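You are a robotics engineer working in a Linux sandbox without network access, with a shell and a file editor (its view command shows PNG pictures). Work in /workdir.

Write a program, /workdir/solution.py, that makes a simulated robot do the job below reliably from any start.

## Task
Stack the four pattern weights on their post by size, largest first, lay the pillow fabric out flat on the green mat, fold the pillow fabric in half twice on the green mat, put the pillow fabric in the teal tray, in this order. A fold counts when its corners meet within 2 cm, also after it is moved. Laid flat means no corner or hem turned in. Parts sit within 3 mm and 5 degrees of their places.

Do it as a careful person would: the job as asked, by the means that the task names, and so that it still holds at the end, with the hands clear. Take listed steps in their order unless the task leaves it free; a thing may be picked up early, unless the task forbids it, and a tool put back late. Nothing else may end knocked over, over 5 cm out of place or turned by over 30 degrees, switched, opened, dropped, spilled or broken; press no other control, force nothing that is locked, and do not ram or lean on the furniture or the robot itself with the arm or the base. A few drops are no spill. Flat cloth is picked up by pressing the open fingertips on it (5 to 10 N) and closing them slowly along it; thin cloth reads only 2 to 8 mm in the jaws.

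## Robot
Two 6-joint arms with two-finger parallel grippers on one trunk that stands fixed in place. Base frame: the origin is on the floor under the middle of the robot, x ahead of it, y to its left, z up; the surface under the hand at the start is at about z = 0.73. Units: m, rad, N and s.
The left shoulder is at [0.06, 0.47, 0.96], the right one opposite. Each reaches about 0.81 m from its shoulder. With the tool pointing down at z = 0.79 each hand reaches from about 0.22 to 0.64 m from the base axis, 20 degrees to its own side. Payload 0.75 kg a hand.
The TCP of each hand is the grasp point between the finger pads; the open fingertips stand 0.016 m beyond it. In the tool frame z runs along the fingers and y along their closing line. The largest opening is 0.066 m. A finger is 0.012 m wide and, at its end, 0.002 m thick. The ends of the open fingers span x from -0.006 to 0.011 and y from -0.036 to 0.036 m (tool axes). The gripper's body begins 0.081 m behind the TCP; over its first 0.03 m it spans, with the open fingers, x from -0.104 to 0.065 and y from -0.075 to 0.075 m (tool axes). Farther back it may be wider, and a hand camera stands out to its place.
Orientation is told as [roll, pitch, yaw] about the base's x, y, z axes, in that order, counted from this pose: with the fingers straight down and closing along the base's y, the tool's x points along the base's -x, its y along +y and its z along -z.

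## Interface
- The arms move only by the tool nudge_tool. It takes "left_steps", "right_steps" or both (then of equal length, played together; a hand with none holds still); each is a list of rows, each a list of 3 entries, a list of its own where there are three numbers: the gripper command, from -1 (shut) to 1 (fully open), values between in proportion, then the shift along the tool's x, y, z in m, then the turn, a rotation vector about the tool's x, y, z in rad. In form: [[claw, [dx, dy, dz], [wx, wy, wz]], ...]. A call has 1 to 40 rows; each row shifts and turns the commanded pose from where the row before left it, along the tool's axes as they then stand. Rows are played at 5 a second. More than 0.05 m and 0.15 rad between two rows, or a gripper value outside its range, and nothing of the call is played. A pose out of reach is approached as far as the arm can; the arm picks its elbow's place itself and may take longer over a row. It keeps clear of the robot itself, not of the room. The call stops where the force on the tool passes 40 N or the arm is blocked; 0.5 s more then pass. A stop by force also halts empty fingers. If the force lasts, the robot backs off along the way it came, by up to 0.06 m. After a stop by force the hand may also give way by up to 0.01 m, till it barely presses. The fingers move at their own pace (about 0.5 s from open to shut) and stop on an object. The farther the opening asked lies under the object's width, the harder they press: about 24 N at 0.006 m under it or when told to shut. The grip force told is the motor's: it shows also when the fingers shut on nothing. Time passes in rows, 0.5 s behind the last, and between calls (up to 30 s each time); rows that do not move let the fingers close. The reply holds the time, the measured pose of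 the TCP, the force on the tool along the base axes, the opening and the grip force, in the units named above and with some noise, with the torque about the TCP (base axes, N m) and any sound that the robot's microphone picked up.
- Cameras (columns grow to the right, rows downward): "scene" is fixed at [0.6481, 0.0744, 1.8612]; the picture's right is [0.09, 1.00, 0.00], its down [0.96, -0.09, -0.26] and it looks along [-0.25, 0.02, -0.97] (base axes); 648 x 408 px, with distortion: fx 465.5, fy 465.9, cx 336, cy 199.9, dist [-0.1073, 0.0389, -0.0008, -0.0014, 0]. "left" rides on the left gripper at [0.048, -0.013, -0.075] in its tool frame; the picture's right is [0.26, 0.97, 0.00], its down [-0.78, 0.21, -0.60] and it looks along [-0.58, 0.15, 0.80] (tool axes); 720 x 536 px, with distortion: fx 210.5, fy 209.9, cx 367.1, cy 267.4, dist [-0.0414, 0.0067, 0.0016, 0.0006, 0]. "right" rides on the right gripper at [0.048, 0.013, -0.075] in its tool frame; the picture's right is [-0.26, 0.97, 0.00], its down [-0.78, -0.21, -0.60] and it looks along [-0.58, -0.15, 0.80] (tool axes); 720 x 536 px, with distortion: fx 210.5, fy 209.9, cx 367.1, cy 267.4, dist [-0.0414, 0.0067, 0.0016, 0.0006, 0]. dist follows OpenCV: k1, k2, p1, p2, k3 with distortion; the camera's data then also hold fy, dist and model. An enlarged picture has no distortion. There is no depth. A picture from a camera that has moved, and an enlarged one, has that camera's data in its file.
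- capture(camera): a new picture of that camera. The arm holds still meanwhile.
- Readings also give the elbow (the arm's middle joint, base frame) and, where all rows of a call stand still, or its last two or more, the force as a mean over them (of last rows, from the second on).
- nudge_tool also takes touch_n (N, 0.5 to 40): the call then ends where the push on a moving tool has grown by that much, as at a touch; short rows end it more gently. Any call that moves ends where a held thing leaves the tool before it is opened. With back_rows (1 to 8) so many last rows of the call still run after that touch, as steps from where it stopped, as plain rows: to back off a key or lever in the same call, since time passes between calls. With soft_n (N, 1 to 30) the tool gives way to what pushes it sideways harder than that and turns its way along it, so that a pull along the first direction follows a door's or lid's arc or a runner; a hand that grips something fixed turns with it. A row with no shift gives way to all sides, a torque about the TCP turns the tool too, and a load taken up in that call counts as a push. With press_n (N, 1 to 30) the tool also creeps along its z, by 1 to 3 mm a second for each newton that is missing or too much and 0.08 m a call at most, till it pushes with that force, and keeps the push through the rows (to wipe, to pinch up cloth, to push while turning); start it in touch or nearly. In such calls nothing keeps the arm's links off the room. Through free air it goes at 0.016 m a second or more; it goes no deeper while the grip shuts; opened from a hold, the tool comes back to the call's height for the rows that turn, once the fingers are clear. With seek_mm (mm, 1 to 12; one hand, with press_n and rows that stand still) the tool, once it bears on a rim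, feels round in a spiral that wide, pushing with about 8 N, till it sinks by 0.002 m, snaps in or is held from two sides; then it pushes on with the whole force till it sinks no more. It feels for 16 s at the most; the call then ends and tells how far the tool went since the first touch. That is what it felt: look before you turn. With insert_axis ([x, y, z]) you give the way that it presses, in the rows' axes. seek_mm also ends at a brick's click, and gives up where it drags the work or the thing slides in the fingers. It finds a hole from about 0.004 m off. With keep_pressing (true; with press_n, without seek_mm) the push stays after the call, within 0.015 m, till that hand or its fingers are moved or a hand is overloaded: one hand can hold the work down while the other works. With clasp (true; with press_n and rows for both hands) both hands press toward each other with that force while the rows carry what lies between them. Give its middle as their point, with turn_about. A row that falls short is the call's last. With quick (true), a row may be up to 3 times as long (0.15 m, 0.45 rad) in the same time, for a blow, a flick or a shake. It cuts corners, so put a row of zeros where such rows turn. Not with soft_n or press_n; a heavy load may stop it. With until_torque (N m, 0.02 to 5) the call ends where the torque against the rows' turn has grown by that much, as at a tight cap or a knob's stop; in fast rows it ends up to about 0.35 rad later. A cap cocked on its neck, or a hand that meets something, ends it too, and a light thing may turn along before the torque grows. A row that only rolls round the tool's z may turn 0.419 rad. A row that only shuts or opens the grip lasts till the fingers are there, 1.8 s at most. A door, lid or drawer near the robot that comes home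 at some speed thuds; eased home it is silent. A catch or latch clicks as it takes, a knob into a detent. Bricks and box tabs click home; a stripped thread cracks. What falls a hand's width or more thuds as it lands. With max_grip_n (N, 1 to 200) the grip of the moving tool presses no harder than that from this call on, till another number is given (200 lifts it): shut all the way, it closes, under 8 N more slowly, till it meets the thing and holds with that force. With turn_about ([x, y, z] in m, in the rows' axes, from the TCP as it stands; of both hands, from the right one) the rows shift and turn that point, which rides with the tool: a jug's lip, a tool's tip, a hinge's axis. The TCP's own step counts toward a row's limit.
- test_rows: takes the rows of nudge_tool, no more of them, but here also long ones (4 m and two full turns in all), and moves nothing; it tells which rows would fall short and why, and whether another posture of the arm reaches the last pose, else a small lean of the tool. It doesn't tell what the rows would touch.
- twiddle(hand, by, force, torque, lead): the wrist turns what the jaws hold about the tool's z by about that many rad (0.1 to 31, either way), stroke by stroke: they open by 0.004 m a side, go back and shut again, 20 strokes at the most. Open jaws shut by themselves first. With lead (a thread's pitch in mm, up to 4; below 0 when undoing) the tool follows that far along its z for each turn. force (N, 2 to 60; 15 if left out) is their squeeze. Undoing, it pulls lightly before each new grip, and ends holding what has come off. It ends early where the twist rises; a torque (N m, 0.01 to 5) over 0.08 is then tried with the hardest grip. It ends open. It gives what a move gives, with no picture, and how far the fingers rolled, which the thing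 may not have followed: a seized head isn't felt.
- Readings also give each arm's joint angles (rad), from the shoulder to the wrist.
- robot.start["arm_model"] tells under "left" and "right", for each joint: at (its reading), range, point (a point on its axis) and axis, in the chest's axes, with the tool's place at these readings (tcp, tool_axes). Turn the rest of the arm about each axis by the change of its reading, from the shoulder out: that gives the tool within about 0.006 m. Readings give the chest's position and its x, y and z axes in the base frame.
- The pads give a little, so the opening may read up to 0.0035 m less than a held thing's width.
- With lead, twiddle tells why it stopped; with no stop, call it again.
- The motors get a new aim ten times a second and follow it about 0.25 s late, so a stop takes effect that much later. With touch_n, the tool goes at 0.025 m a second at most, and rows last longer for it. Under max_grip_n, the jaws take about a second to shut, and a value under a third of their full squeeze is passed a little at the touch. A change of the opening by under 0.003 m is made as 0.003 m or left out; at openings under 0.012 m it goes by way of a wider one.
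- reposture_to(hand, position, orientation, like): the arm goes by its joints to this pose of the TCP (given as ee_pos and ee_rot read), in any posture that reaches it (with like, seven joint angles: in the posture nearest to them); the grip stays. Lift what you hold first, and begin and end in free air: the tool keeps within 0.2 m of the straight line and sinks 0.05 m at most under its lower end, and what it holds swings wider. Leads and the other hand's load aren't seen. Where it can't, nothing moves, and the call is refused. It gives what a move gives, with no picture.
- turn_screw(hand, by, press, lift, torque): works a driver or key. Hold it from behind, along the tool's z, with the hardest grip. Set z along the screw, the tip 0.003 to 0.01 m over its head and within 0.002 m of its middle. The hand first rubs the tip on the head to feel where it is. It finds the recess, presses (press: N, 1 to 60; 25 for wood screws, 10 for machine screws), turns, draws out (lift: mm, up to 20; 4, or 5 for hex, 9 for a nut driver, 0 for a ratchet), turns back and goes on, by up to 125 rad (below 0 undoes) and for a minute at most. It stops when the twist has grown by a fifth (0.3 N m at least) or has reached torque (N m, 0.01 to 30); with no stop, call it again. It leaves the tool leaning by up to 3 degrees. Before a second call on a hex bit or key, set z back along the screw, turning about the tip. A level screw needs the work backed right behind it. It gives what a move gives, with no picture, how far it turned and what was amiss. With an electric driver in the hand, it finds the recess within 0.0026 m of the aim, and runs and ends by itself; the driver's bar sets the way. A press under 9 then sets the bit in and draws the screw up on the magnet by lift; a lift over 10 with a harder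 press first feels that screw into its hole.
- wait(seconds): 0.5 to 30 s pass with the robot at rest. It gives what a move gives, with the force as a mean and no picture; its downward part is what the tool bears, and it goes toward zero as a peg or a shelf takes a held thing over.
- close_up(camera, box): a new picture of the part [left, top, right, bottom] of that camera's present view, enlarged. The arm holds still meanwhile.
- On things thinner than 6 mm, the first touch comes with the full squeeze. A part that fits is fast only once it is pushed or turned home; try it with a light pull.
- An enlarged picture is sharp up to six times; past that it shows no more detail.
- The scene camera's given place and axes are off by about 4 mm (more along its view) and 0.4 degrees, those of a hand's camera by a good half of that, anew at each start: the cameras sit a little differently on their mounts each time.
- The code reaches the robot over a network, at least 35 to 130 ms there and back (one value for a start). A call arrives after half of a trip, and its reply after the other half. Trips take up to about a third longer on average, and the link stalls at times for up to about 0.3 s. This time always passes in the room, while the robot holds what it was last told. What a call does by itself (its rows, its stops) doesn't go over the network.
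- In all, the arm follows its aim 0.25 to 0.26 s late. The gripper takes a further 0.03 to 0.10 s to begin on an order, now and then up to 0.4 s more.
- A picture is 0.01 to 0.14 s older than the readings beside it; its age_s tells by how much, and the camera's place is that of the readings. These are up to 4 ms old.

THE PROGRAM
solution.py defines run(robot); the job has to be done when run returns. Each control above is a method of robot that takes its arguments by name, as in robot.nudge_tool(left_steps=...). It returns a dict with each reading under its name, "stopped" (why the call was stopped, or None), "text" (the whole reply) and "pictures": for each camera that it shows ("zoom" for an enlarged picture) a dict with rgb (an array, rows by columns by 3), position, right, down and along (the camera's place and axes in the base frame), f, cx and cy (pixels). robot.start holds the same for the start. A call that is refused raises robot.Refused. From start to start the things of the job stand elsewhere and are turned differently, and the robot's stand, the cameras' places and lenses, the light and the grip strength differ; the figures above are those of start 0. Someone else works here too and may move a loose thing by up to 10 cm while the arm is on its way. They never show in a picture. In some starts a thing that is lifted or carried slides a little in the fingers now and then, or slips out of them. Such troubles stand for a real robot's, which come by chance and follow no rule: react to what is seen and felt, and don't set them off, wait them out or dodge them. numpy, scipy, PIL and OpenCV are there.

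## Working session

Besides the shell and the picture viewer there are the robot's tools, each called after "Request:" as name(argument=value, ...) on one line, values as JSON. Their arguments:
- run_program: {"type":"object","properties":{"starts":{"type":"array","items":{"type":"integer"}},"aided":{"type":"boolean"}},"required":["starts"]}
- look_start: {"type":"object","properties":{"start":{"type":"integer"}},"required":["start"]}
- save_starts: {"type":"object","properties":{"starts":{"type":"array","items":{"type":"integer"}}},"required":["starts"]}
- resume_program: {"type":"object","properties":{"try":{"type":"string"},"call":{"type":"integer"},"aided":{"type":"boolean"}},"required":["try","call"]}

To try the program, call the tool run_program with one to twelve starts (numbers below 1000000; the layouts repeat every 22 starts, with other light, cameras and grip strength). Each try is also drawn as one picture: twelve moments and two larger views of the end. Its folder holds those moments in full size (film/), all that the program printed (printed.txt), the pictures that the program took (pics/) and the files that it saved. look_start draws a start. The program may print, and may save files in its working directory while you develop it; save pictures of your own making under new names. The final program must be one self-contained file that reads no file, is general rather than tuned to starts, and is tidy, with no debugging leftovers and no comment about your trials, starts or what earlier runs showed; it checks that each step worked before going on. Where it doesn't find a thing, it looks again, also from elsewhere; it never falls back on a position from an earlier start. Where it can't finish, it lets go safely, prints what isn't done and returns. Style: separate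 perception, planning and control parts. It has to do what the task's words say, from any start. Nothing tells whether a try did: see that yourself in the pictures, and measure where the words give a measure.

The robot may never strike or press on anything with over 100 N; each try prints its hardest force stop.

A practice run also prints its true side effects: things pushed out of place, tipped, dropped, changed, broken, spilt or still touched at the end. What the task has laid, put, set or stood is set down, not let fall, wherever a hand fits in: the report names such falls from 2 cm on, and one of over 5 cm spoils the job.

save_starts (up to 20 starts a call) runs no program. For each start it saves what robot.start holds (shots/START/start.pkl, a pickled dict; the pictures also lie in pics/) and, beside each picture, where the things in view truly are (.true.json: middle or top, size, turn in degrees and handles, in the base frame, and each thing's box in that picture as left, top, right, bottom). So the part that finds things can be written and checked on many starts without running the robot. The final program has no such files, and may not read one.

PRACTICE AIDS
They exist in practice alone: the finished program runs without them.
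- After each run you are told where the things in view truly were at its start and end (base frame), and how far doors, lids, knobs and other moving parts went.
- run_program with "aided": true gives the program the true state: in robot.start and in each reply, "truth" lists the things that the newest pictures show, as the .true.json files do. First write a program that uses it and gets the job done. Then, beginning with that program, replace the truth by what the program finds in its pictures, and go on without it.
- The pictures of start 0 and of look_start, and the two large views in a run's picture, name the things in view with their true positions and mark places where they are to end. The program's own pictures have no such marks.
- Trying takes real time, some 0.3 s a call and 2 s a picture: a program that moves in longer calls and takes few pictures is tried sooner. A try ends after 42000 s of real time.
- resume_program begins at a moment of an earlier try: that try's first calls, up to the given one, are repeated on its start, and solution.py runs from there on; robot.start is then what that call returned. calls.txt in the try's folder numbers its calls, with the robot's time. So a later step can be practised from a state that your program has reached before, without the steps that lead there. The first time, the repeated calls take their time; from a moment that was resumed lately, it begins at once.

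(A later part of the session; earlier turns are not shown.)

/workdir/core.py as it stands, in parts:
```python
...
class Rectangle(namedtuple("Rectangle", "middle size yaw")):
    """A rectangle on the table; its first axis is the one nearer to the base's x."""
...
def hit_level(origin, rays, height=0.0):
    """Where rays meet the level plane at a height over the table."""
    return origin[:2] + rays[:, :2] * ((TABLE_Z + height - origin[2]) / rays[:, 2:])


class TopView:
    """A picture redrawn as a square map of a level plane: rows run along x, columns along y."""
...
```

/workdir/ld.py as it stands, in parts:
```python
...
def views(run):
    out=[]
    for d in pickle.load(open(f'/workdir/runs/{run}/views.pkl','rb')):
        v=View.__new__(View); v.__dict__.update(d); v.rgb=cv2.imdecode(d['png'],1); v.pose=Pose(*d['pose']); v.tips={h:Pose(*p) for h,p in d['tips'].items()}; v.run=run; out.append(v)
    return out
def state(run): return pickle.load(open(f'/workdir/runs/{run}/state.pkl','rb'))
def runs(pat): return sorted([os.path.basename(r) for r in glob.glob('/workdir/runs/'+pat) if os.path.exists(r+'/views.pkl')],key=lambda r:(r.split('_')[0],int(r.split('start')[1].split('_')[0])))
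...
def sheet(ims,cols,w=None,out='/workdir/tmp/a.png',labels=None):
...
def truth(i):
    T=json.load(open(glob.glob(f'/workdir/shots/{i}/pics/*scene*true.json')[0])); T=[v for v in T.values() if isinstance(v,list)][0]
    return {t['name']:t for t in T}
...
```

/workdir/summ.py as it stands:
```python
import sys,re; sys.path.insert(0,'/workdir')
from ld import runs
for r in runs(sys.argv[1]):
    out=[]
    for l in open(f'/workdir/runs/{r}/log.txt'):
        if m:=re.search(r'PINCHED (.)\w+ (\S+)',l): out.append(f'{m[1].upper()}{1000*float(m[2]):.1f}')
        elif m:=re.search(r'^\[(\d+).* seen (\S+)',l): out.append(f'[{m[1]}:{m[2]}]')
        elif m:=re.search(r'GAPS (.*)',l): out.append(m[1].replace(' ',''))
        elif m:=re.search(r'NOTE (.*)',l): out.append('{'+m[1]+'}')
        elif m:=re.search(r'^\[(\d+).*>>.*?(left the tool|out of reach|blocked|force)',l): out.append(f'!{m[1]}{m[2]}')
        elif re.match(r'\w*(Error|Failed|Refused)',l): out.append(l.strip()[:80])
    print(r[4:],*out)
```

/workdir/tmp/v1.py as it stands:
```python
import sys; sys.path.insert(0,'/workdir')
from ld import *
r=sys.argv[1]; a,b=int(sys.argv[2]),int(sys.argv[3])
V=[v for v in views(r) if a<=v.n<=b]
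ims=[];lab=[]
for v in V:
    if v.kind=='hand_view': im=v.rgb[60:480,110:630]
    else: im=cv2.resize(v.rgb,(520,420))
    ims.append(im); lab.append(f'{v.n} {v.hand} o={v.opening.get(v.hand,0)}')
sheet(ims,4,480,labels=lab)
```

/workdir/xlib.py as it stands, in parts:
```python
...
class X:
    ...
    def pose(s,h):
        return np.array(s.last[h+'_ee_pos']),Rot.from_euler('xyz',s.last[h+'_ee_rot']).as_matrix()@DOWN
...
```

Request:
run_program(starts=[0,1,2,3,4,5,6,7,10,13,16,18], aided=true)

```text
start 0: the program ran to its end; ended at 91 s after 72 calls; force stops 0; side effects: none; picture: runs/015_start0/film.png
truly, at the start (base frame, m): weight post middle [0.554, -0.252, 0.772], turned 93.0 degrees; large pattern weight middle [0.424, -0.294, 0.744], turned -69.0 degrees; medium pattern weight middle [0.313, -0.263, 0.744], turned -69.0 degrees; small pattern weight middle [0.332, -0.328, 0.744], turned -79.0 degrees; tiny pattern weight middle [0.396, -0.222, 0.744], turned -69.0 degrees; pillow fabric middle [0.685, 0.479, 0.753], its own corners [[0.739, 0.59, 0.745], [0.573, 0.54, 0.739], [0.615, 0.371, 0.739], [0.809, 0.431, 0.747]], 27% lying open; green mat top [0.475, 0.075, 0.73], turned 90.0 degrees; fabric tray top [0.39, 0.48, 0.734], turned -93.0 degrees; pattern weight tray middle [0.369, -0.283, 0.736], turned -69.0 degrees; teal tray middle [0.39, 0.48, 0.75], turned -93.0 degrees
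truly, at the end (base frame, m): weight post middle [0.554, -0.252, 0.772], turned 93.0 degrees; large pattern weight middle [0.424, -0.294, 0.744], turned -69.0 degrees; medium pattern weight middle [0.313, -0.263, 0.744], turned -69.0 degrees; small pattern weight middle [0.332, -0.328, 0.744], turned -79.0 degrees; tiny pattern weight middle [0.396, -0.222, 0.744], turned -69.0 degrees; pillow fabric middle [0.406, 0.112, 0.737], its own corners [[0.342, -0.136, 0.731], [0.524, 0.198, 0.734], [0.286, 0.219, 0.731], [0.562, 0.02, 0.733]], 47% lying open; green mat top [0.475, 0.075, 0.73], turned 90.0 degrees; fabric tray top [0.39, 0.48, 0.734], turned -93.0 degrees; pattern weight tray middle [0.369, -0.283, 0.736], turned -69.0 degrees; teal tray middle [0.39, 0.48, 0.75], turned -93.0 degrees

start 1: the program ran to its end; ended at 82 s after 64 calls; force stops 0; side effects: none; picture: runs/015_start1/film.png
truly, at the start (base frame, m): weight post middle [0.565, -0.33, 0.772], turned -36.0 degrees; large pattern weight middle [0.407, -0.416, 0.744], turned -94.0 degrees; medium pattern weight middle [0.318, -0.342, 0.744], turned -94.0 degrees; small pattern weight middle [0.332, -0.428, 0.744], turned -92.0 degrees; tiny pattern weight middle [0.412, -0.339, 0.744], turned -94.0 degrees; pillow fabric middle [0.647, 0.384, 0.753], its own corners [[0.761, 0.43, 0.745], [0.605, 0.505, 0.739], [0.523, 0.352, 0.739], [0.706, 0.266, 0.747]], 28% lying open; green mat top [0.475, -0.025, 0.73], turned 90.0 degrees; fabric tray top [0.37, 0.328, 0.734], turned -85.0 degrees; pattern weight tray middle [0.362, -0.383, 0.736], turned -94.0 degrees; teal tray middle [0.37, 0.328, 0.75], turned -85.0 degrees
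truly, at the end (base frame, m): weight post middle [0.565, -0.33, 0.772], turned -36.0 degrees; large pattern weight middle [0.407, -0.416, 0.744], turned -94.0 degrees; medium pattern weight middle [0.318, -0.342, 0.744], turned -94.0 degrees; small pattern weight middle [0.332, -0.428, 0.744], turned -92.0 degrees; tiny pattern weight middle [0.412, -0.339, 0.744], turned -94.0 degrees; pillow fabric middle [0.479, -0.028, 0.742], its own corners [[0.393, -0.238, 0.731], [0.558, 0.095, 0.735], [0.34, 0.093, 0.735], [0.523, -0.138, 0.731]], 31% lying open; green mat top [0.475, -0.025, 0.73], turned 90.0 degrees; fabric tray top [0.37, 0.328, 0.734], turned -85.0 degrees; teal tray middle [0.37, 0.328, 0.75], turned -85.0 degrees; pattern weight tray middle [0.362, -0.383, 0.736], turned -94.0 degrees

start 2: the program ran to its end; ended at 89 s after 72 calls; force stops 0; side effects: none; picture: runs/015_start2/film.png
truly, at the start (base frame, m): weight post middle [0.533, -0.404, 0.772], turned 109.0 degrees; large pattern weight middle [0.398, -0.451, 0.744], turned -98.0 degrees; medium pattern weight middle [0.315, -0.371, 0.744], turned -98.0 degrees; small pattern weight middle [0.305, -0.449, 0.744], turned -98.0 degrees; tiny pattern weight middle [0.409, -0.375, 0.744], turned -98.0 degrees; pillow fabric middle [0.696, 0.342, 0.753], its own corners [[0.748, 0.454, 0.745], [0.583, 0.402, 0.739], [0.628, 0.234, 0.739], [0.82, 0.296, 0.747]], 27% lying open; green mat top [0.475, -0.025, 0.73], turned 90.0 degrees; fabric tray top [0.383, 0.321, 0.734], turned -81.0 degrees; pattern weight tray middle [0.356, -0.415, 0.736], turned -98.0 degrees; teal tray middle [0.383, 0.321, 0.75], turned -81.0 degrees
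truly, at the end (base frame, m): weight post middle [0.533, -0.404, 0.772], turned 109.0 degrees; large pattern weight middle [0.398, -0.451, 0.744], turned -98.0 degrees; medium pattern weight middle [0.315, -0.371, 0.744], turned -98.0 degrees; small pattern weight middle [0.305, -0.449, 0.744], turned -98.0 degrees; tiny pattern weight middle [0.409, -0.375, 0.744], turned -98.0 degrees; pillow fabric middle [0.413, -0.007, 0.739], its own corners [[0.377, -0.269, 0.731], [0.513, 0.119, 0.731], [0.352, 0.116, 0.748], [0.497, -0.132, 0.734]], 36% lying open; green mat top [0.475, -0.025, 0.73], turned 90.0 degrees; fabric tray top [0.383, 0.321, 0.734], turned -81.0 degrees; teal tray middle [0.383, 0.321, 0.75], turned -81.0 degrees; pattern weight tray middle [0.356, -0.415, 0.736], turned -98.0 degrees

start 3: the program ran to its end; ended at 88 s after 83 calls; force stops 0; side effects: pillow fabric is still touched; picture: runs/015_start3/film.png
truly, at the start (base frame, m): weight post middle [0.569, -0.28, 0.772], turned -178.0 degrees; large pattern weight middle [0.437, -0.342, 0.744], turned -105.0 degrees; medium pattern weight middle [0.365, -0.253, 0.744], turned -105.0 degrees; small pattern weight middle [0.331, -0.317, 0.744], turned -63.0 degrees; tiny pattern weight middle [0.457, -0.268, 0.744], turned -105.0 degrees; pillow fabric middle [0.679, 0.483, 0.753], its own corners [[0.743, 0.588, 0.745], [0.573, 0.554, 0.739], [0.599, 0.382, 0.739], [0.798, 0.424, 0.747]], 28% lying open; green mat top [0.475, 0.075, 0.73], turned 90.0 degrees; fabric tray top [0.384, 0.413, 0.734], turned -91.0 degrees; teal tray middle [0.384, 0.413, 0.75], turned -91.0 degrees; pattern weight tray middle [0.399, -0.301, 0.736], turned -105.0 degrees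; remnant basket middle [0.681, 0.48, 0.76], turned -80.0 degrees
truly, at the end (base frame, m): weight post middle [0.569, -0.28, 0.772], turned -178.0 degrees; large pattern weight middle [0.437, -0.342, 0.744], turned -105.0 degrees; medium pattern weight middle [0.365, -0.253, 0.744], turned -105.0 degrees; small pattern weight middle [0.331, -0.317, 0.744], turned -63.0 degrees; tiny pattern weight middle [0.457, -0.268, 0.744], turned -105.0 degrees; pillow fabric middle [0.444, 0.257, 0.785], its own corners [[0.537, 0.067, 0.731], [0.396, 0.24, 0.737], [0.39, 0.295, 0.852], [0.517, 0.131, 0.742]], 27% lying open; green mat top [0.475, 0.075, 0.73], turned 90.0 degrees; teal tray middle [0.384, 0.413, 0.75], turned -91.0 degrees; remnant basket middle [0.681, 0.48, 0.76], turned -80.0 degrees; pattern weight tray middle [0.399, -0.301, 0.736], turned -105.0 degrees
Traceback (most recent call last):
  File "solution.py", line 1001, in run
    try: main(spy)
         ~~~~^^^^^
  File "solution.py", line 1097, in main
    def main(robot): spread(robot)
                     ~~~~~~^^^^^^^
  File "solution.py", line 1063, in spread
    assert take_tip(rig,'right',tip,rough,obstacles)
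           ~~~~~~~~^^^^^^^^^^^^^^^^^^^^^^^^^^^^^^^^^
AssertionError

start 4: the program ran to its end; ended at 176 s after 137 calls; force stops 2, the hardest at 46 N; side effects: pillow fabric on the floor; picture: runs/015_start4/film.png
truly, at the start (base frame, m): weight post middle [0.562, -0.352, 0.772], turned 2.0 degrees; large pattern weight middle [0.422, -0.427, 0.744], turned 68.0 degrees; medium pattern weight middle [0.327, -0.363, 0.744], turned -77.0 degrees; small pattern weight middle [0.344, -0.439, 0.744], turned -77.0 degrees; tiny pattern weight middle [0.415, -0.334, 0.744], turned -77.0 degrees; pillow fabric middle [0.63, 0.399, 0.753], its own corners [[0.716, 0.488, 0.745], [0.543, 0.493, 0.739], [0.53, 0.319, 0.739], [0.733, 0.315, 0.747]], 27% lying open; green mat top [0.475, -0.025, 0.73], turned 90.0 degrees; fabric tray top [0.368, 0.356, 0.734], turned -88.0 degrees; teal tray middle [0.368, 0.356, 0.75], turned -88.0 degrees; pattern weight tray middle [0.38, -0.39, 0.736], turned -77.0 degrees
truly, at the end (base frame, m): weight post middle [0.562, -0.352, 0.772], turned 2.0 degrees; large pattern weight middle [0.422, -0.427, 0.744], turned 68.0 degrees; medium pattern weight middle [0.327, -0.363, 0.744], turned -77.0 degrees; small pattern weight middle [0.344, -0.439, 0.744], turned -77.0 degrees; tiny pattern weight middle [0.415, -0.334, 0.744], turned -77.0 degrees; pillow fabric middle [0.24, 0.113, 0.036], its own corners [[0.203, 0.1, 0.009], [0.319, 0.069, 0.005], [0.348, 0.102, 0.001], [0.237, 0.054, 0.046]], 15% lying open; green mat top [0.475, -0.025, 0.73], turned 90.0 degrees; fabric tray top [0.368, 0.356, 0.734], turned -88.0 degrees; teal tray middle [0.368, 0.356, 0.75], turned -88.0 degrees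; pattern weight tray middle [0.38, -0.39, 0.736], turned -77.0 degrees
1001, in run
    try: main(spy)
         ~~~~^^^^^
  File "solution.py", line 1097, in main
    def main(robot): spread(robot)
                     ~~~~~~^^^^^^^
  File "solution.py", line 1087, in spread
    rig.set_jaws(dict.fromkeys(HANDS,0.06),rows=5); let_go(rig,HANDS,0.06); park(rig); seen=look_at_fabric(rig,mat); gaps()
                                                                                            ~~~~~~~~~~~~~~^^^^^^^^^
  File "solution.py", line 874, in look_at_fabric
    raise StepFailed("the fabric is not to be seen")
<run_path>.StepFailed: the fabric is not to be seen

start 5: the program ran to its end; ended at 55 s after 46 calls; force stops 0; side effects: pillow fabric is still touched; picture: runs/015_start5/film.png
truly, at the start (base frame, m): weight post middle [0.574, -0.277, 0.772], turned -60.0 degrees; large pattern weight middle [0.427, -0.377, 0.744], turned -82.0 degrees; medium pattern weight middle [0.344, -0.328, 0.744], turned -149.0 degrees; small pattern weight middle [0.337, -0.4, 0.744], turned -82.0 degrees; tiny pattern weight middle [0.419, -0.289, 0.744], turned 31.0 degrees; pillow fabric middle [0.681, 0.433, 0.753], its own corners [[0.752, 0.534, 0.745], [0.58, 0.512, 0.739], [0.595, 0.338, 0.739], [0.795, 0.366, 0.747]], 27% lying open; green mat top [0.475, 0.025, 0.73], turned 90.0 degrees; fabric tray top [0.385, 0.411, 0.734], turned -86.0 degrees; pattern weight tray middle [0.377, -0.354, 0.736], turned -82.0 degrees
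truly, at the end (base frame, m): weight post middle [0.574, -0.277, 0.772], turned -60.0 degrees; large pattern weight middle [0.427, -0.377, 0.744], turned -82.0 degrees; medium pattern weight middle [0.344, -0.328, 0.744], turned -149.0 degrees; small pattern weight middle [0.337, -0.4, 0.744], turned -82.0 degrees; tiny pattern weight middle [0.419, -0.289, 0.744], turned 31.0 degrees; pillow fabric middle [0.464, 0.262, 0.792], its own corners [[0.515, 0.097, 0.738], [0.407, 0.255, 0.754], [0.409, 0.298, 0.856], [0.454, 0.116, 0.731]], 20% lying open; green mat top [0.475, 0.025, 0.73], turned 90.0 degrees; fabric tray top [0.385, 0.411, 0.734], turned -86.0 degrees; teal tray middle [0.385, 0.411, 0.75], turned -86.0 degrees; remnant basket middle [0.682, 0.431, 0.76], turned -84.0 degrees
Traceback (most recent call last):
  File "solution.py", line 1001, in run
    try: main(spy)
         ~~~~^^^^^
  File "solution.py", line 1097, in main
    def main(robot): spread(robot)
                     ~~~~~~^^^^^^^
  File "solution.py", line 1063, in spread
    assert take_tip(rig,'right',tip,rough,obstacles)
           ~~~~~~~~^^^^^^^^^^^^^^^^^^^^^^^^^^^^^^^^^
AssertionError

start 6: the program ran to its end; ended at 85 s after 72 calls; force stops 0; side effects: none; picture: runs/015_start6/film.png
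truly, at the start (base frame, m): weight post middle [0.544, -0.309, 0.772], turned -153.0 degrees; large pattern weight middle [0.416, -0.442, 0.744], turned -94.0 degrees; medium pattern weight middle [0.328, -0.368, 0.744], turned -94.0 degrees; small pattern weight middle [0.325, -0.454, 0.744], turned -151.0 degrees; tiny pattern weight middle [0.421, -0.365, 0.744], turned -94.0 degrees; pillow fabric middle [0.656, 0.328, 0.753], its own corners [[0.773, 0.368, 0.745], [0.621, 0.451, 0.739], [0.53, 0.303, 0.739], [0.709, 0.207, 0.747]], 27% lying open; green mat top [0.475, -0.025, 0.73], turned 90.0 degrees; fabric tray top [0.366, 0.381, 0.734], turned -96.0 degrees; teal tray middle [0.366, 0.381, 0.75], turned -96.0 degrees; pattern weight tray middle [0.371, -0.409, 0.736], turned -94.0 degrees
truly, at the end (base frame, m): weight post middle [0.544, -0.309, 0.772], turned -153.0 degrees; large pattern weight middle [0.416, -0.442, 0.744], turned -94.0 degrees; medium pattern weight middle [0.328, -0.368, 0.744], turned -94.0 degrees; small pattern weight middle [0.325, -0.454, 0.744], turned -151.0 degrees; tiny pattern weight middle [0.421, -0.365, 0.744], turned -94.0 degrees; pillow fabric middle [0.373, 0.004, 0.74], its own corners [[0.357, -0.261, 0.759], [0.448, 0.104, 0.731], [0.312, 0.105, 0.731], [0.455, -0.065, 0.731]], 34% lying open; green mat top [0.475, -0.025, 0.73], turned 90.0 degrees; fabric tray top [0.366, 0.381, 0.734], turned -96.0 degrees; teal tray middle [0.366, 0.381, 0.75], turned -96.0 degrees; pattern weight tray middle [0.371, -0.409, 0.736], turned -94.0 degrees

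start 7: the program ran to its end; ended at 98 s after 75 calls; force stops 0; side effects: none; picture: runs/015_start7/film.png
truly, at the start (base frame, m): weight post middle [0.573, -0.366, 0.772], turned 131.0 degrees; large pattern weight middle [0.403, -0.447, 0.744], turned -94.0 degrees; medium pattern weight middle [0.324, -0.37, 0.744], turned 111.0 degrees; small pattern weight middle [0.325, -0.443, 0.744], turned 1.0 degrees; tiny pattern weight middle [0.408, -0.371, 0.744], turned -94.0 degrees; pillow fabric middle [0.65, 0.318, 0.753], its own corners [[0.746, 0.395, 0.745], [0.574, 0.422, 0.739], [0.54, 0.251, 0.739], [0.741, 0.222, 0.747]], 27% lying open; green mat top [0.475, -0.025, 0.73], turned 90.0 degrees; fabric tray top [0.394, 0.366, 0.734], turned -94.0 degrees; pattern weight tray middle [0.358, -0.414, 0.736], turned -94.0 degrees; teal tray middle [0.394, 0.366, 0.75], turned -94.0 degrees; remnant basket middle [0.65, 0.315, 0.76], turned -100.0 degrees
truly, at the end (base frame, m): weight post middle [0.565, -0.458, 0.772], turned 129.0 degrees; large pattern weight middle [0.403, -0.447, 0.744], turned -94.0 degrees; medium pattern weight middle [0.324, -0.37, 0.744], turned 111.0 degrees; small pattern weight middle [0.325, -0.443, 0.744], turned 1.0 degrees; tiny pattern weight middle [0.408, -0.371, 0.744], turned -94.0 degrees; pillow fabric middle [0.424, -0.028, 0.739], its own corners [[0.347, -0.226, 0.731], [0.489, 0.104, 0.731], [0.403, 0.094, 0.731], [0.557, -0.132, 0.731]], 41% lying open; green mat top [0.475, -0.025, 0.73], turned 90.0 degrees; fabric tray top [0.394, 0.366, 0.734], turned -94.0 degrees; pattern weight tray middle [0.358, -0.414, 0.736], turned -94.0 degrees; teal tray middle [0.394, 0.366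, 0.75], turned -94.0 degrees

start 10: the program ran to its end; ended at 247 s after 170 calls; force stops 0; side effects: none; picture: runs/015_start10/film.png
truly, at the start (base frame, m): weight post middle [0.583, -0.274, 0.772], turned 79.0 degrees; large pattern weight middle [0.467, -0.388, 0.744], turned -84.0 degrees; medium pattern weight middle [0.367, -0.329, 0.744], turned -84.0 degrees; small pattern weight middle [0.375, -0.407, 0.744], turned -84.0 degrees; tiny pattern weight middle [0.477, -0.314, 0.744], turned 145.0 degrees; pillow fabric middle [0.664, 0.413, 0.753], its own corners [[0.736, 0.513, 0.745], [0.564, 0.493, 0.739], [0.577, 0.319, 0.739], [0.778, 0.345, 0.747]], 27% lying open; green mat top [0.525, 0.025, 0.73], turned 90.0 degrees; fabric tray top [0.407, 0.382, 0.734], turned -88.0 degrees; teal tray middle [0.407, 0.382, 0.75], turned -88.0 degrees; pattern weight tray middle [0.417, -0.363, 0.736], turned -84.0 degrees
truly, at the end (base frame, m): weight post middle [0.583, -0.274, 0.772], turned 79.0 degrees; large pattern weight middle [0.467, -0.388, 0.744], turned -84.0 degrees; medium pattern weight middle [0.367, -0.329, 0.744], turned -84.0 degrees; small pattern weight middle [0.375, -0.407, 0.744], turned -84.0 degrees; tiny pattern weight middle [0.477, -0.314, 0.744], turned 145.0 degrees; pillow fabric middle [0.458, -0.003, 0.732], its own corners [[0.54, -0.22, 0.731], [0.491, 0.18, 0.731], [0.517, 0.213, 0.731], [0.512, -0.221, 0.739]], 51% lying open; green mat top [0.525, 0.025, 0.73], turned 90.0 degrees; fabric tray top [0.407, 0.382, 0.734], turned -88.0 degrees; pattern weight tray middle [0.417, -0.363, 0.736], turned -84.0 degrees; teal tray middle [0.407, 0.382, 0.75], turned -88.0 degrees

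start 13: the program ran to its end; ended at 80 s after 65 calls; force stops 0; side effects: none; picture: runs/015_start13/film.png
truly, at the start (base frame, m): weight post middle [0.573, -0.384, 0.772], turned 38.0 degrees; large pattern weight middle [0.407, -0.437, 0.744], turned -86.0 degrees; medium pattern weight middle [0.309, -0.376, 0.744], turned -86.0 degrees; small pattern weight middle [0.315, -0.454, 0.744], turned -86.0 degrees; tiny pattern weight middle [0.401, -0.36, 0.744], turned -86.0 degrees; pillow fabric middle [0.607, 0.377, 0.753], its own corners [[0.681, 0.475, 0.745], [0.509, 0.459, 0.739], [0.518, 0.285, 0.739], [0.719, 0.306, 0.747]], 27% lying open; green mat top [0.475, -0.025, 0.73], turned 90.0 degrees; fabric tray top [0.357, 0.369, 0.734], turned -91.0 degrees; teal tray middle [0.357, 0.369, 0.75], turned -91.0 degrees; pattern weight tray middle [0.358, -0.41, 0.736], turned -86.0 degrees
truly, at the end (base frame, m): weight post middle [0.573, -0.384, 0.772], turned 38.0 degrees; large pattern weight middle [0.407, -0.437, 0.744], turned -86.0 degrees; medium pattern weight middle [0.309, -0.376, 0.744], turned -86.0 degrees; small pattern weight middle [0.315, -0.454, 0.744], turned -86.0 degrees; tiny pattern weight middle [0.401, -0.36, 0.744], turned -86.0 degrees; pillow fabric middle [0.432, -0.031, 0.74], its own corners [[0.387, -0.251, 0.731], [0.552, 0.116, 0.738], [0.309, 0.053, 0.734], [0.51, -0.188, 0.736]], 41% lying open; green mat top [0.475, -0.025, 0.73], turned 90.0 degrees; fabric tray top [0.357, 0.369, 0.734], turned -91.0 degrees; teal tray middle [0.357, 0.369, 0.75], turned -91.0 degrees; pattern weight tray middle [0.358, -0.41, 0.736], turned -86.0 degrees

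start 16: the program ran to its end; ended at 89 s after 72 calls; force stops 0; side effects: none; picture: runs/015_start16/film.png
truly, at the start (base frame, m): weight post middle [0.544, -0.306, 0.772], turned 114.0 degrees; large pattern weight middle [0.413, -0.442, 0.744], turned -95.0 degrees; medium pattern weight middle [0.327, -0.365, 0.744], turned -95.0 degrees; small pattern weight middle [0.32, -0.443, 0.744], turned -95.0 degrees; tiny pattern weight middle [0.398, -0.353, 0.744], turned 51.0 degrees; pillow fabric middle [0.684, 0.364, 0.753], its own corners [[0.747, 0.47, 0.745], [0.577, 0.434, 0.739], [0.606, 0.262, 0.739], [0.804, 0.306, 0.747]], 27% lying open; green mat top [0.475, -0.025, 0.73], turned 90.0 degrees; fabric tray top [0.37, 0.356, 0.734], turned -90.0 degrees; teal tray middle [0.37, 0.356, 0.75], turned -90.0 degrees; pattern weight tray middle [0.369, -0.407, 0.736], turned -95.0 degrees
truly, at the end (base frame, m): weight post middle [0.544, -0.306, 0.772], turned 114.0 degrees; large pattern weight middle [0.413, -0.442, 0.744], turned -95.0 degrees; medium pattern weight middle [0.327, -0.365, 0.744], turned -95.0 degrees; small pattern weight middle [0.32, -0.443, 0.744], turned -95.0 degrees; tiny pattern weight middle [0.398, -0.353, 0.744], turned 51.0 degrees; pillow fabric middle [0.392, 0.055, 0.737], its own corners [[0.331, -0.194, 0.735], [0.443, 0.152, 0.731], [0.245, 0.221, 0.731], [0.493, -0.106, 0.731]], 52% lying open; green mat top [0.475, -0.025, 0.73], turned 90.0 degrees; fabric tray top [0.368, 0.37, 0.734], turned -91.0 degrees; teal tray middle [0.368, 0.37, 0.75], turned -91.0 degrees; pattern weight tray middle [0.369, -0.407, 0.736], turned -95.0 degrees

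start 18: the program ran to its end; ended at 76 s after 64 calls; force stops 0; side effects: none; picture: runs/015_start18/film.png
truly, at the start (base frame, m): weight post middle [0.583, -0.378, 0.772], turned -35.0 degrees; large pattern weight middle [0.452, -0.415, 0.744], turned -93.0 degrees; medium pattern weight middle [0.366, -0.35, 0.744], turned 42.0 degrees; small pattern weight middle [0.359, -0.421, 0.744], turned -93.0 degrees; tiny pattern weight middle [0.456, -0.338, 0.744], turned -93.0 degrees; pillow fabric middle [0.634, 0.409, 0.753], its own corners [[0.729, 0.487, 0.745], [0.557, 0.511, 0.739], [0.525, 0.34, 0.739], [0.726, 0.314, 0.747]], 27% lying open; green mat top [0.475, -0.025, 0.73], turned 90.0 degrees; fabric tray top [0.378, 0.379, 0.734], turned -94.0 degrees; pattern weight tray middle [0.407, -0.383, 0.736], turned -93.0 degrees
truly, at the end (base frame, m): weight post middle [0.583, -0.378, 0.772], turned -35.0 degrees; large pattern weight middle [0.452, -0.415, 0.744], turned -93.0 degrees; medium pattern weight middle [0.366, -0.35, 0.744], turned 42.0 degrees; small pattern weight middle [0.359, -0.421, 0.744], turned -93.0 degrees; tiny pattern weight middle [0.456, -0.338, 0.744], turned -93.0 degrees; pillow fabric middle [0.422, -0.02, 0.742], its own corners [[0.332, -0.209, 0.734], [0.535, 0.112, 0.731], [0.387, 0.076, 0.73], [0.534, -0.121, 0.731]], 38% lying open; green mat top [0.475, -0.025, 0.73], turned 90.0 degrees; fabric tray top [0.378, 0.379, 0.734], turned -94.0 degrees; teal tray middle [0.378, 0.379, 0.75], turned -94.0 degrees; pattern weight tray middle [0.407, -0.383, 0.736], turned -93.0 degrees
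```

```bash
cd /workdir; python summ.py '015*'; grep -h STEPS runs/015_start{0,2,4,10}/log.txt | cut -c1-420; python tops.py '015*' 40 160
```

```text
start0 [44:0.0417] R2.0 {steps 0.42} {l2:71 r0:8 } [72:0.0622] [380,238,340,269,359,182]
start1 [44:0.035] R2.4 !54force {touch False 0.302 -2.5 0.002 0.0024} {l2:66 r0:7 } [64:0.0396] [371,218,294,164,335,235]
start2 [44:0.0403] R2.7 {steps 0.397} {l2:68 r0:41 } [72:0.0483] [411,161,287,182,386,251]
start3 [44:0.0471] R0.0 R0.0 R0.0 AssertionError
start4 [44:0.044] R1.8 {steps 0.432} {l2:73 r0:3 } [72:0.0648] L2.2 {steps 0.392} {l1:10 r0:3 } [100:0.0996] [416,138,398,240,412,475] R2.2 L2.5 !119force !123force !125out of reach
start5 [44:0.0285] {gone right} AssertionError
start6 [44:0.0438] R1.5 {steps 0.424} {l2:71 r0:28 } [72:0.045] [377,136,222,220,369,169]
start7 [44:0.049] !51left the tool R0.8 R6.3 !65force {touch False 0.305 -5.5 0.0023 0.0063} {l2:72 r0:15 } [75:0.0548] [359,86,273,230,324,245]
start10 [44:0.0408] R2.0 {steps 0.435} {l2:72 r0:10 } [72:0.0679] L2.3 {steps 0.409} {l1:18 r0:10 } [100:0.1331] [392,285,437,295,526,483] R2.3 L2.2 [126:0.1338] [408,245,396,285,485,477] R2.2 L2.0 [152:0.1302] [383,268,433,278,519,459] L3.0 R3.1 [170:0.0682] [402,42,434,29,433,401]
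start13 [44:0.0332] R2.0 !55force {touch False 0.3 -7.5 0.0025 0.002} {l2:80 r0:18 } [65:0.0531] [402,251,313,138,313,306]
start16 [44:0.0348] R1.6 {steps 0.409} {l2:95 r0:8 } [72:0.0704] [363,209,410,184,423,262]
start18 [44:0.0555] R2.2 !54force {touch False 0.303 -6.4 0.0022 0.0022} {l2:72 r0:7 } [64:0.0497] [379,152,245,220,290,233]
[64 74s 214r] STEPS [[0.32, 0.317, 10.6], [0.332, 0.331, 11.5], [0.345, 0.342, 8.9], [0.357, 0.354, 8.6], [0.37, 0.368, 10.9], [0.382, 0.379, 7.9], [0.395, 0.39, 11.1], [0.407, 0.4, 11.6], [0.42, 0.407, 10.9], [0.432, 0.414, 13.1], [0.445, 0.42, 14.9]]
[64 77s 232r] STEPS [[0.32, 0.321, 10.8], [0.332, 0.332, 9.2], [0.345, 0.345, 9.1], [0.357, 0.355, 8.2], [0.37, 0.364, 10.0], [0.382, 0.372, 10.3], [0.395, 0.378, 12.3], [0.407, 0.384, 13.6], [0.42, 0.389, 16.4], [0.432, 0.393, 18.5], [0.445, 0.397, 22.4]]
[64 75s 216r] STEPS [[0.32, 0.318, 11.1], [0.332, 0.332, 11.5], [0.345, 0.344, 10.1], [0.357, 0.358, 9.4], [0.37, 0.368, 9.1], [0.382, 0.381, 9.2], [0.395, 0.393, 9.4], [0.407, 0.404, 9.0], [0.42, 0.415, 8.7], [0.432, 0.425, 10.9], [0.445, 0.432, 12.0]]
[92 113s 358r] STEPS [[0.32, 0.318, 9.5], [0.332, 0.331, 10.9], [0.345, 0.343, 9.6], [0.357, 0.356, 8.1], [0.37, 0.369, 9.6], [0.382, 0.378, 9.8], [0.395, 0.382, 12.2], [0.407, 0.385, 16.7], [0.42, 0.388, 18.4], [0.432, 0.39, 22.8], [0.445, 0.392, 28.0]]
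[64 82s 261r] STEPS [[0.32, 0.318, 9.6], [0.332, 0.33, 10.2], [0.345, 0.344, 8.8], [0.357, 0.355, 9.3], [0.37, 0.368, 8.3], [0.382, 0.38, 9.0], [0.395, 0.392, 6.0], [0.407, 0.404, 8.3], [0.42, 0.415, 8.1], [0.432, 0.426, 8.4], [0.445, 0.435, 9.1]]
[92 122s 371r] STEPS [[0.32, 0.318, 10.7], [0.332, 0.33, 9.8], [0.345, 0.343, 7.5], [0.357, 0.354, 9.9], [0.37, 0.367, 8.2], [0.382, 0.38, 8.9], [0.395, 0.392, 8.0], [0.407, 0.4, 8.3], [0.42, 0.403, 11.1], [0.432, 0.406, 14.3], [0.445, 0.409, 15.6]]
```

View /workdir/tmp/a.png

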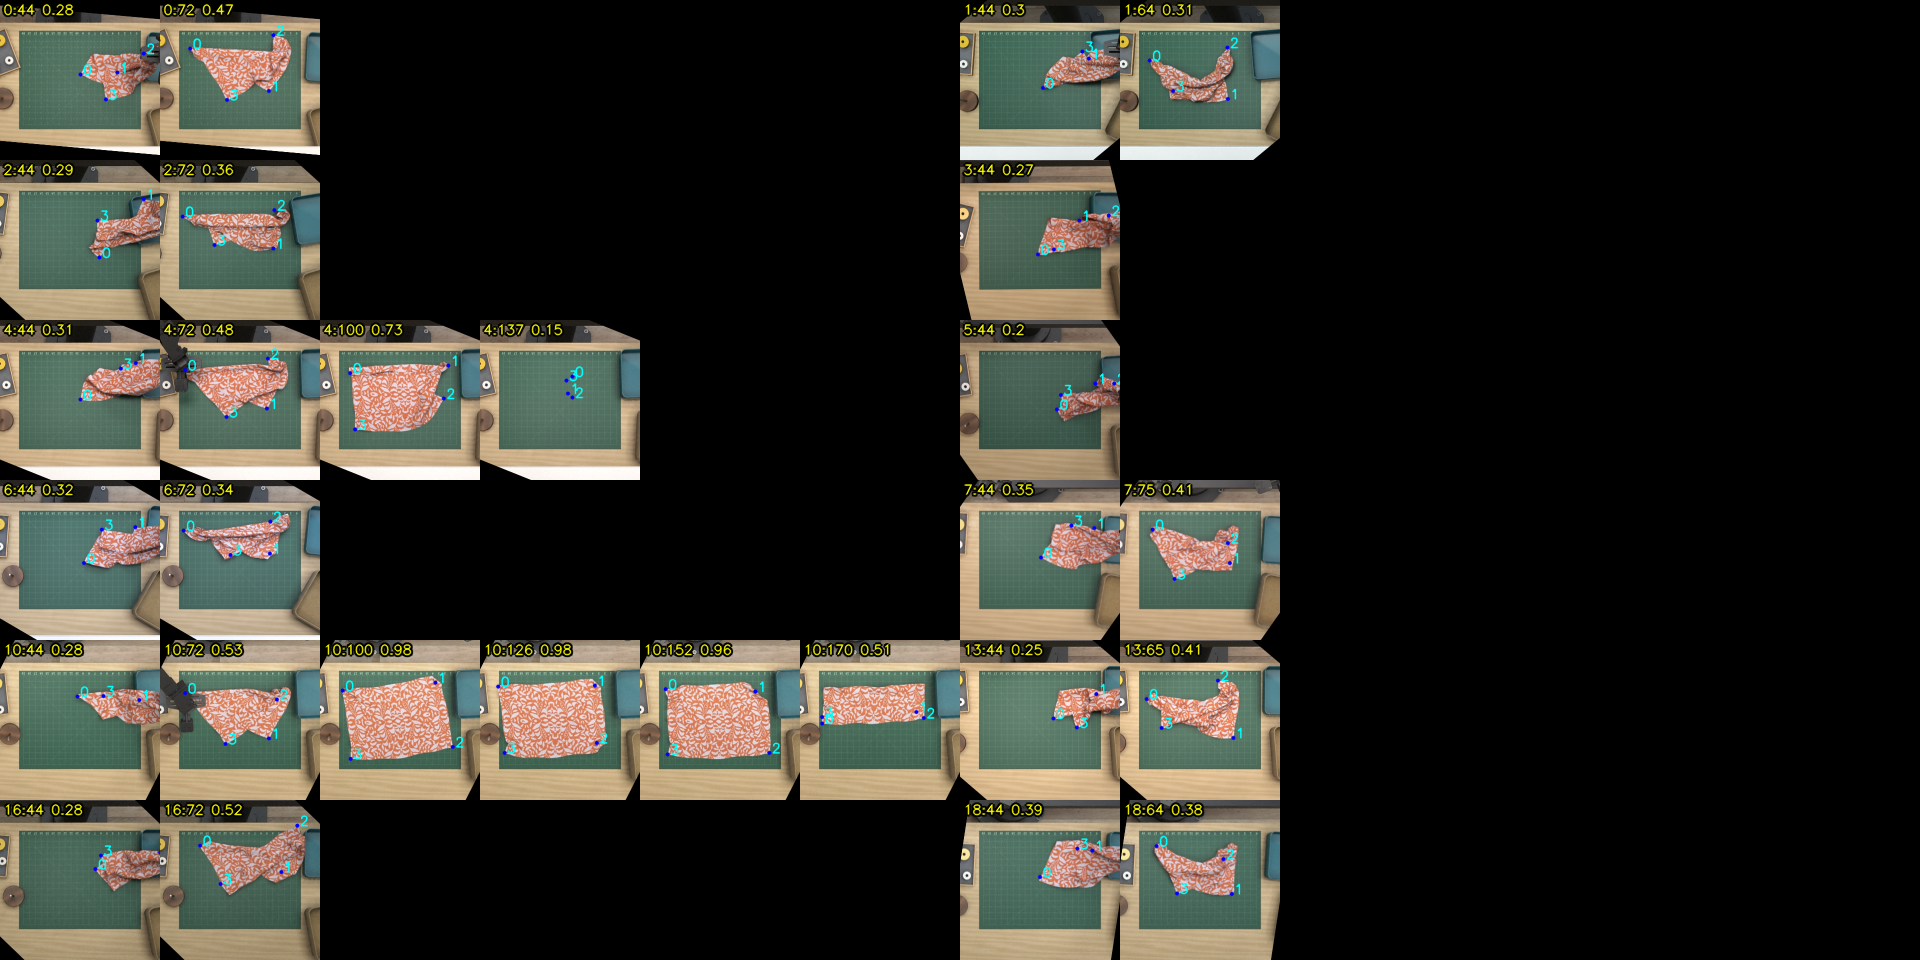

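```bash
cd /workdir; cat > cors.py <<'E'
import sys; sys.path.insert(0,'/workdir')
from ld import *
def cors(pat,first,last=9999,w=160,cols=12,minopen=0.0):
    ims=[];lab=[]
    for r in runs(pat):
        mat=Rectangle(*state(r)['keep']['mat'])
        for v in views(r):
            if v.kind=='scene_view' and first<=v.n<=last and v.truth['pillow fabric']['lies_open']>=minopen:
                f=v.truth['pillow fabric']; off=mat.middle-v.truth['green mat']['top'][:2]
                for k,c in enumerate(f['own_corners']):
                    c=np.array(c)+np.r_[off,0]; p=hit_level(v.pose.point,(c-v.pose.point)[None])[0]
                    t=TopView(v,p,0.06,0.0005); im=t.rgb.copy(); cv2.circle(im,(120,120),3,(0,0,255),-1)
                    ims.append(im); lab.append(f'{r[9:]}:{v.n} c{k} z{1000*(c[2]-0.73):.0f}')
    sheet(ims,cols,w,labels=lab)
if __name__=='__main__': cors(sys.argv[1],*map(eval,sys.argv[2:]))
E
python cors.py 015_start10 100 999 240 8; cp tmp/a.png tmp/b.png; python tmp/v1.py 015_start10 102 124; grep -A3 "^\[12[0-3]" runs/015_start10/log.txt | cut -c1-200 | head; sed -n '/^\[118/,/^\[128/p' runs/015_start4/log.txt | cut -c1-330
```

```text
(no output)
```

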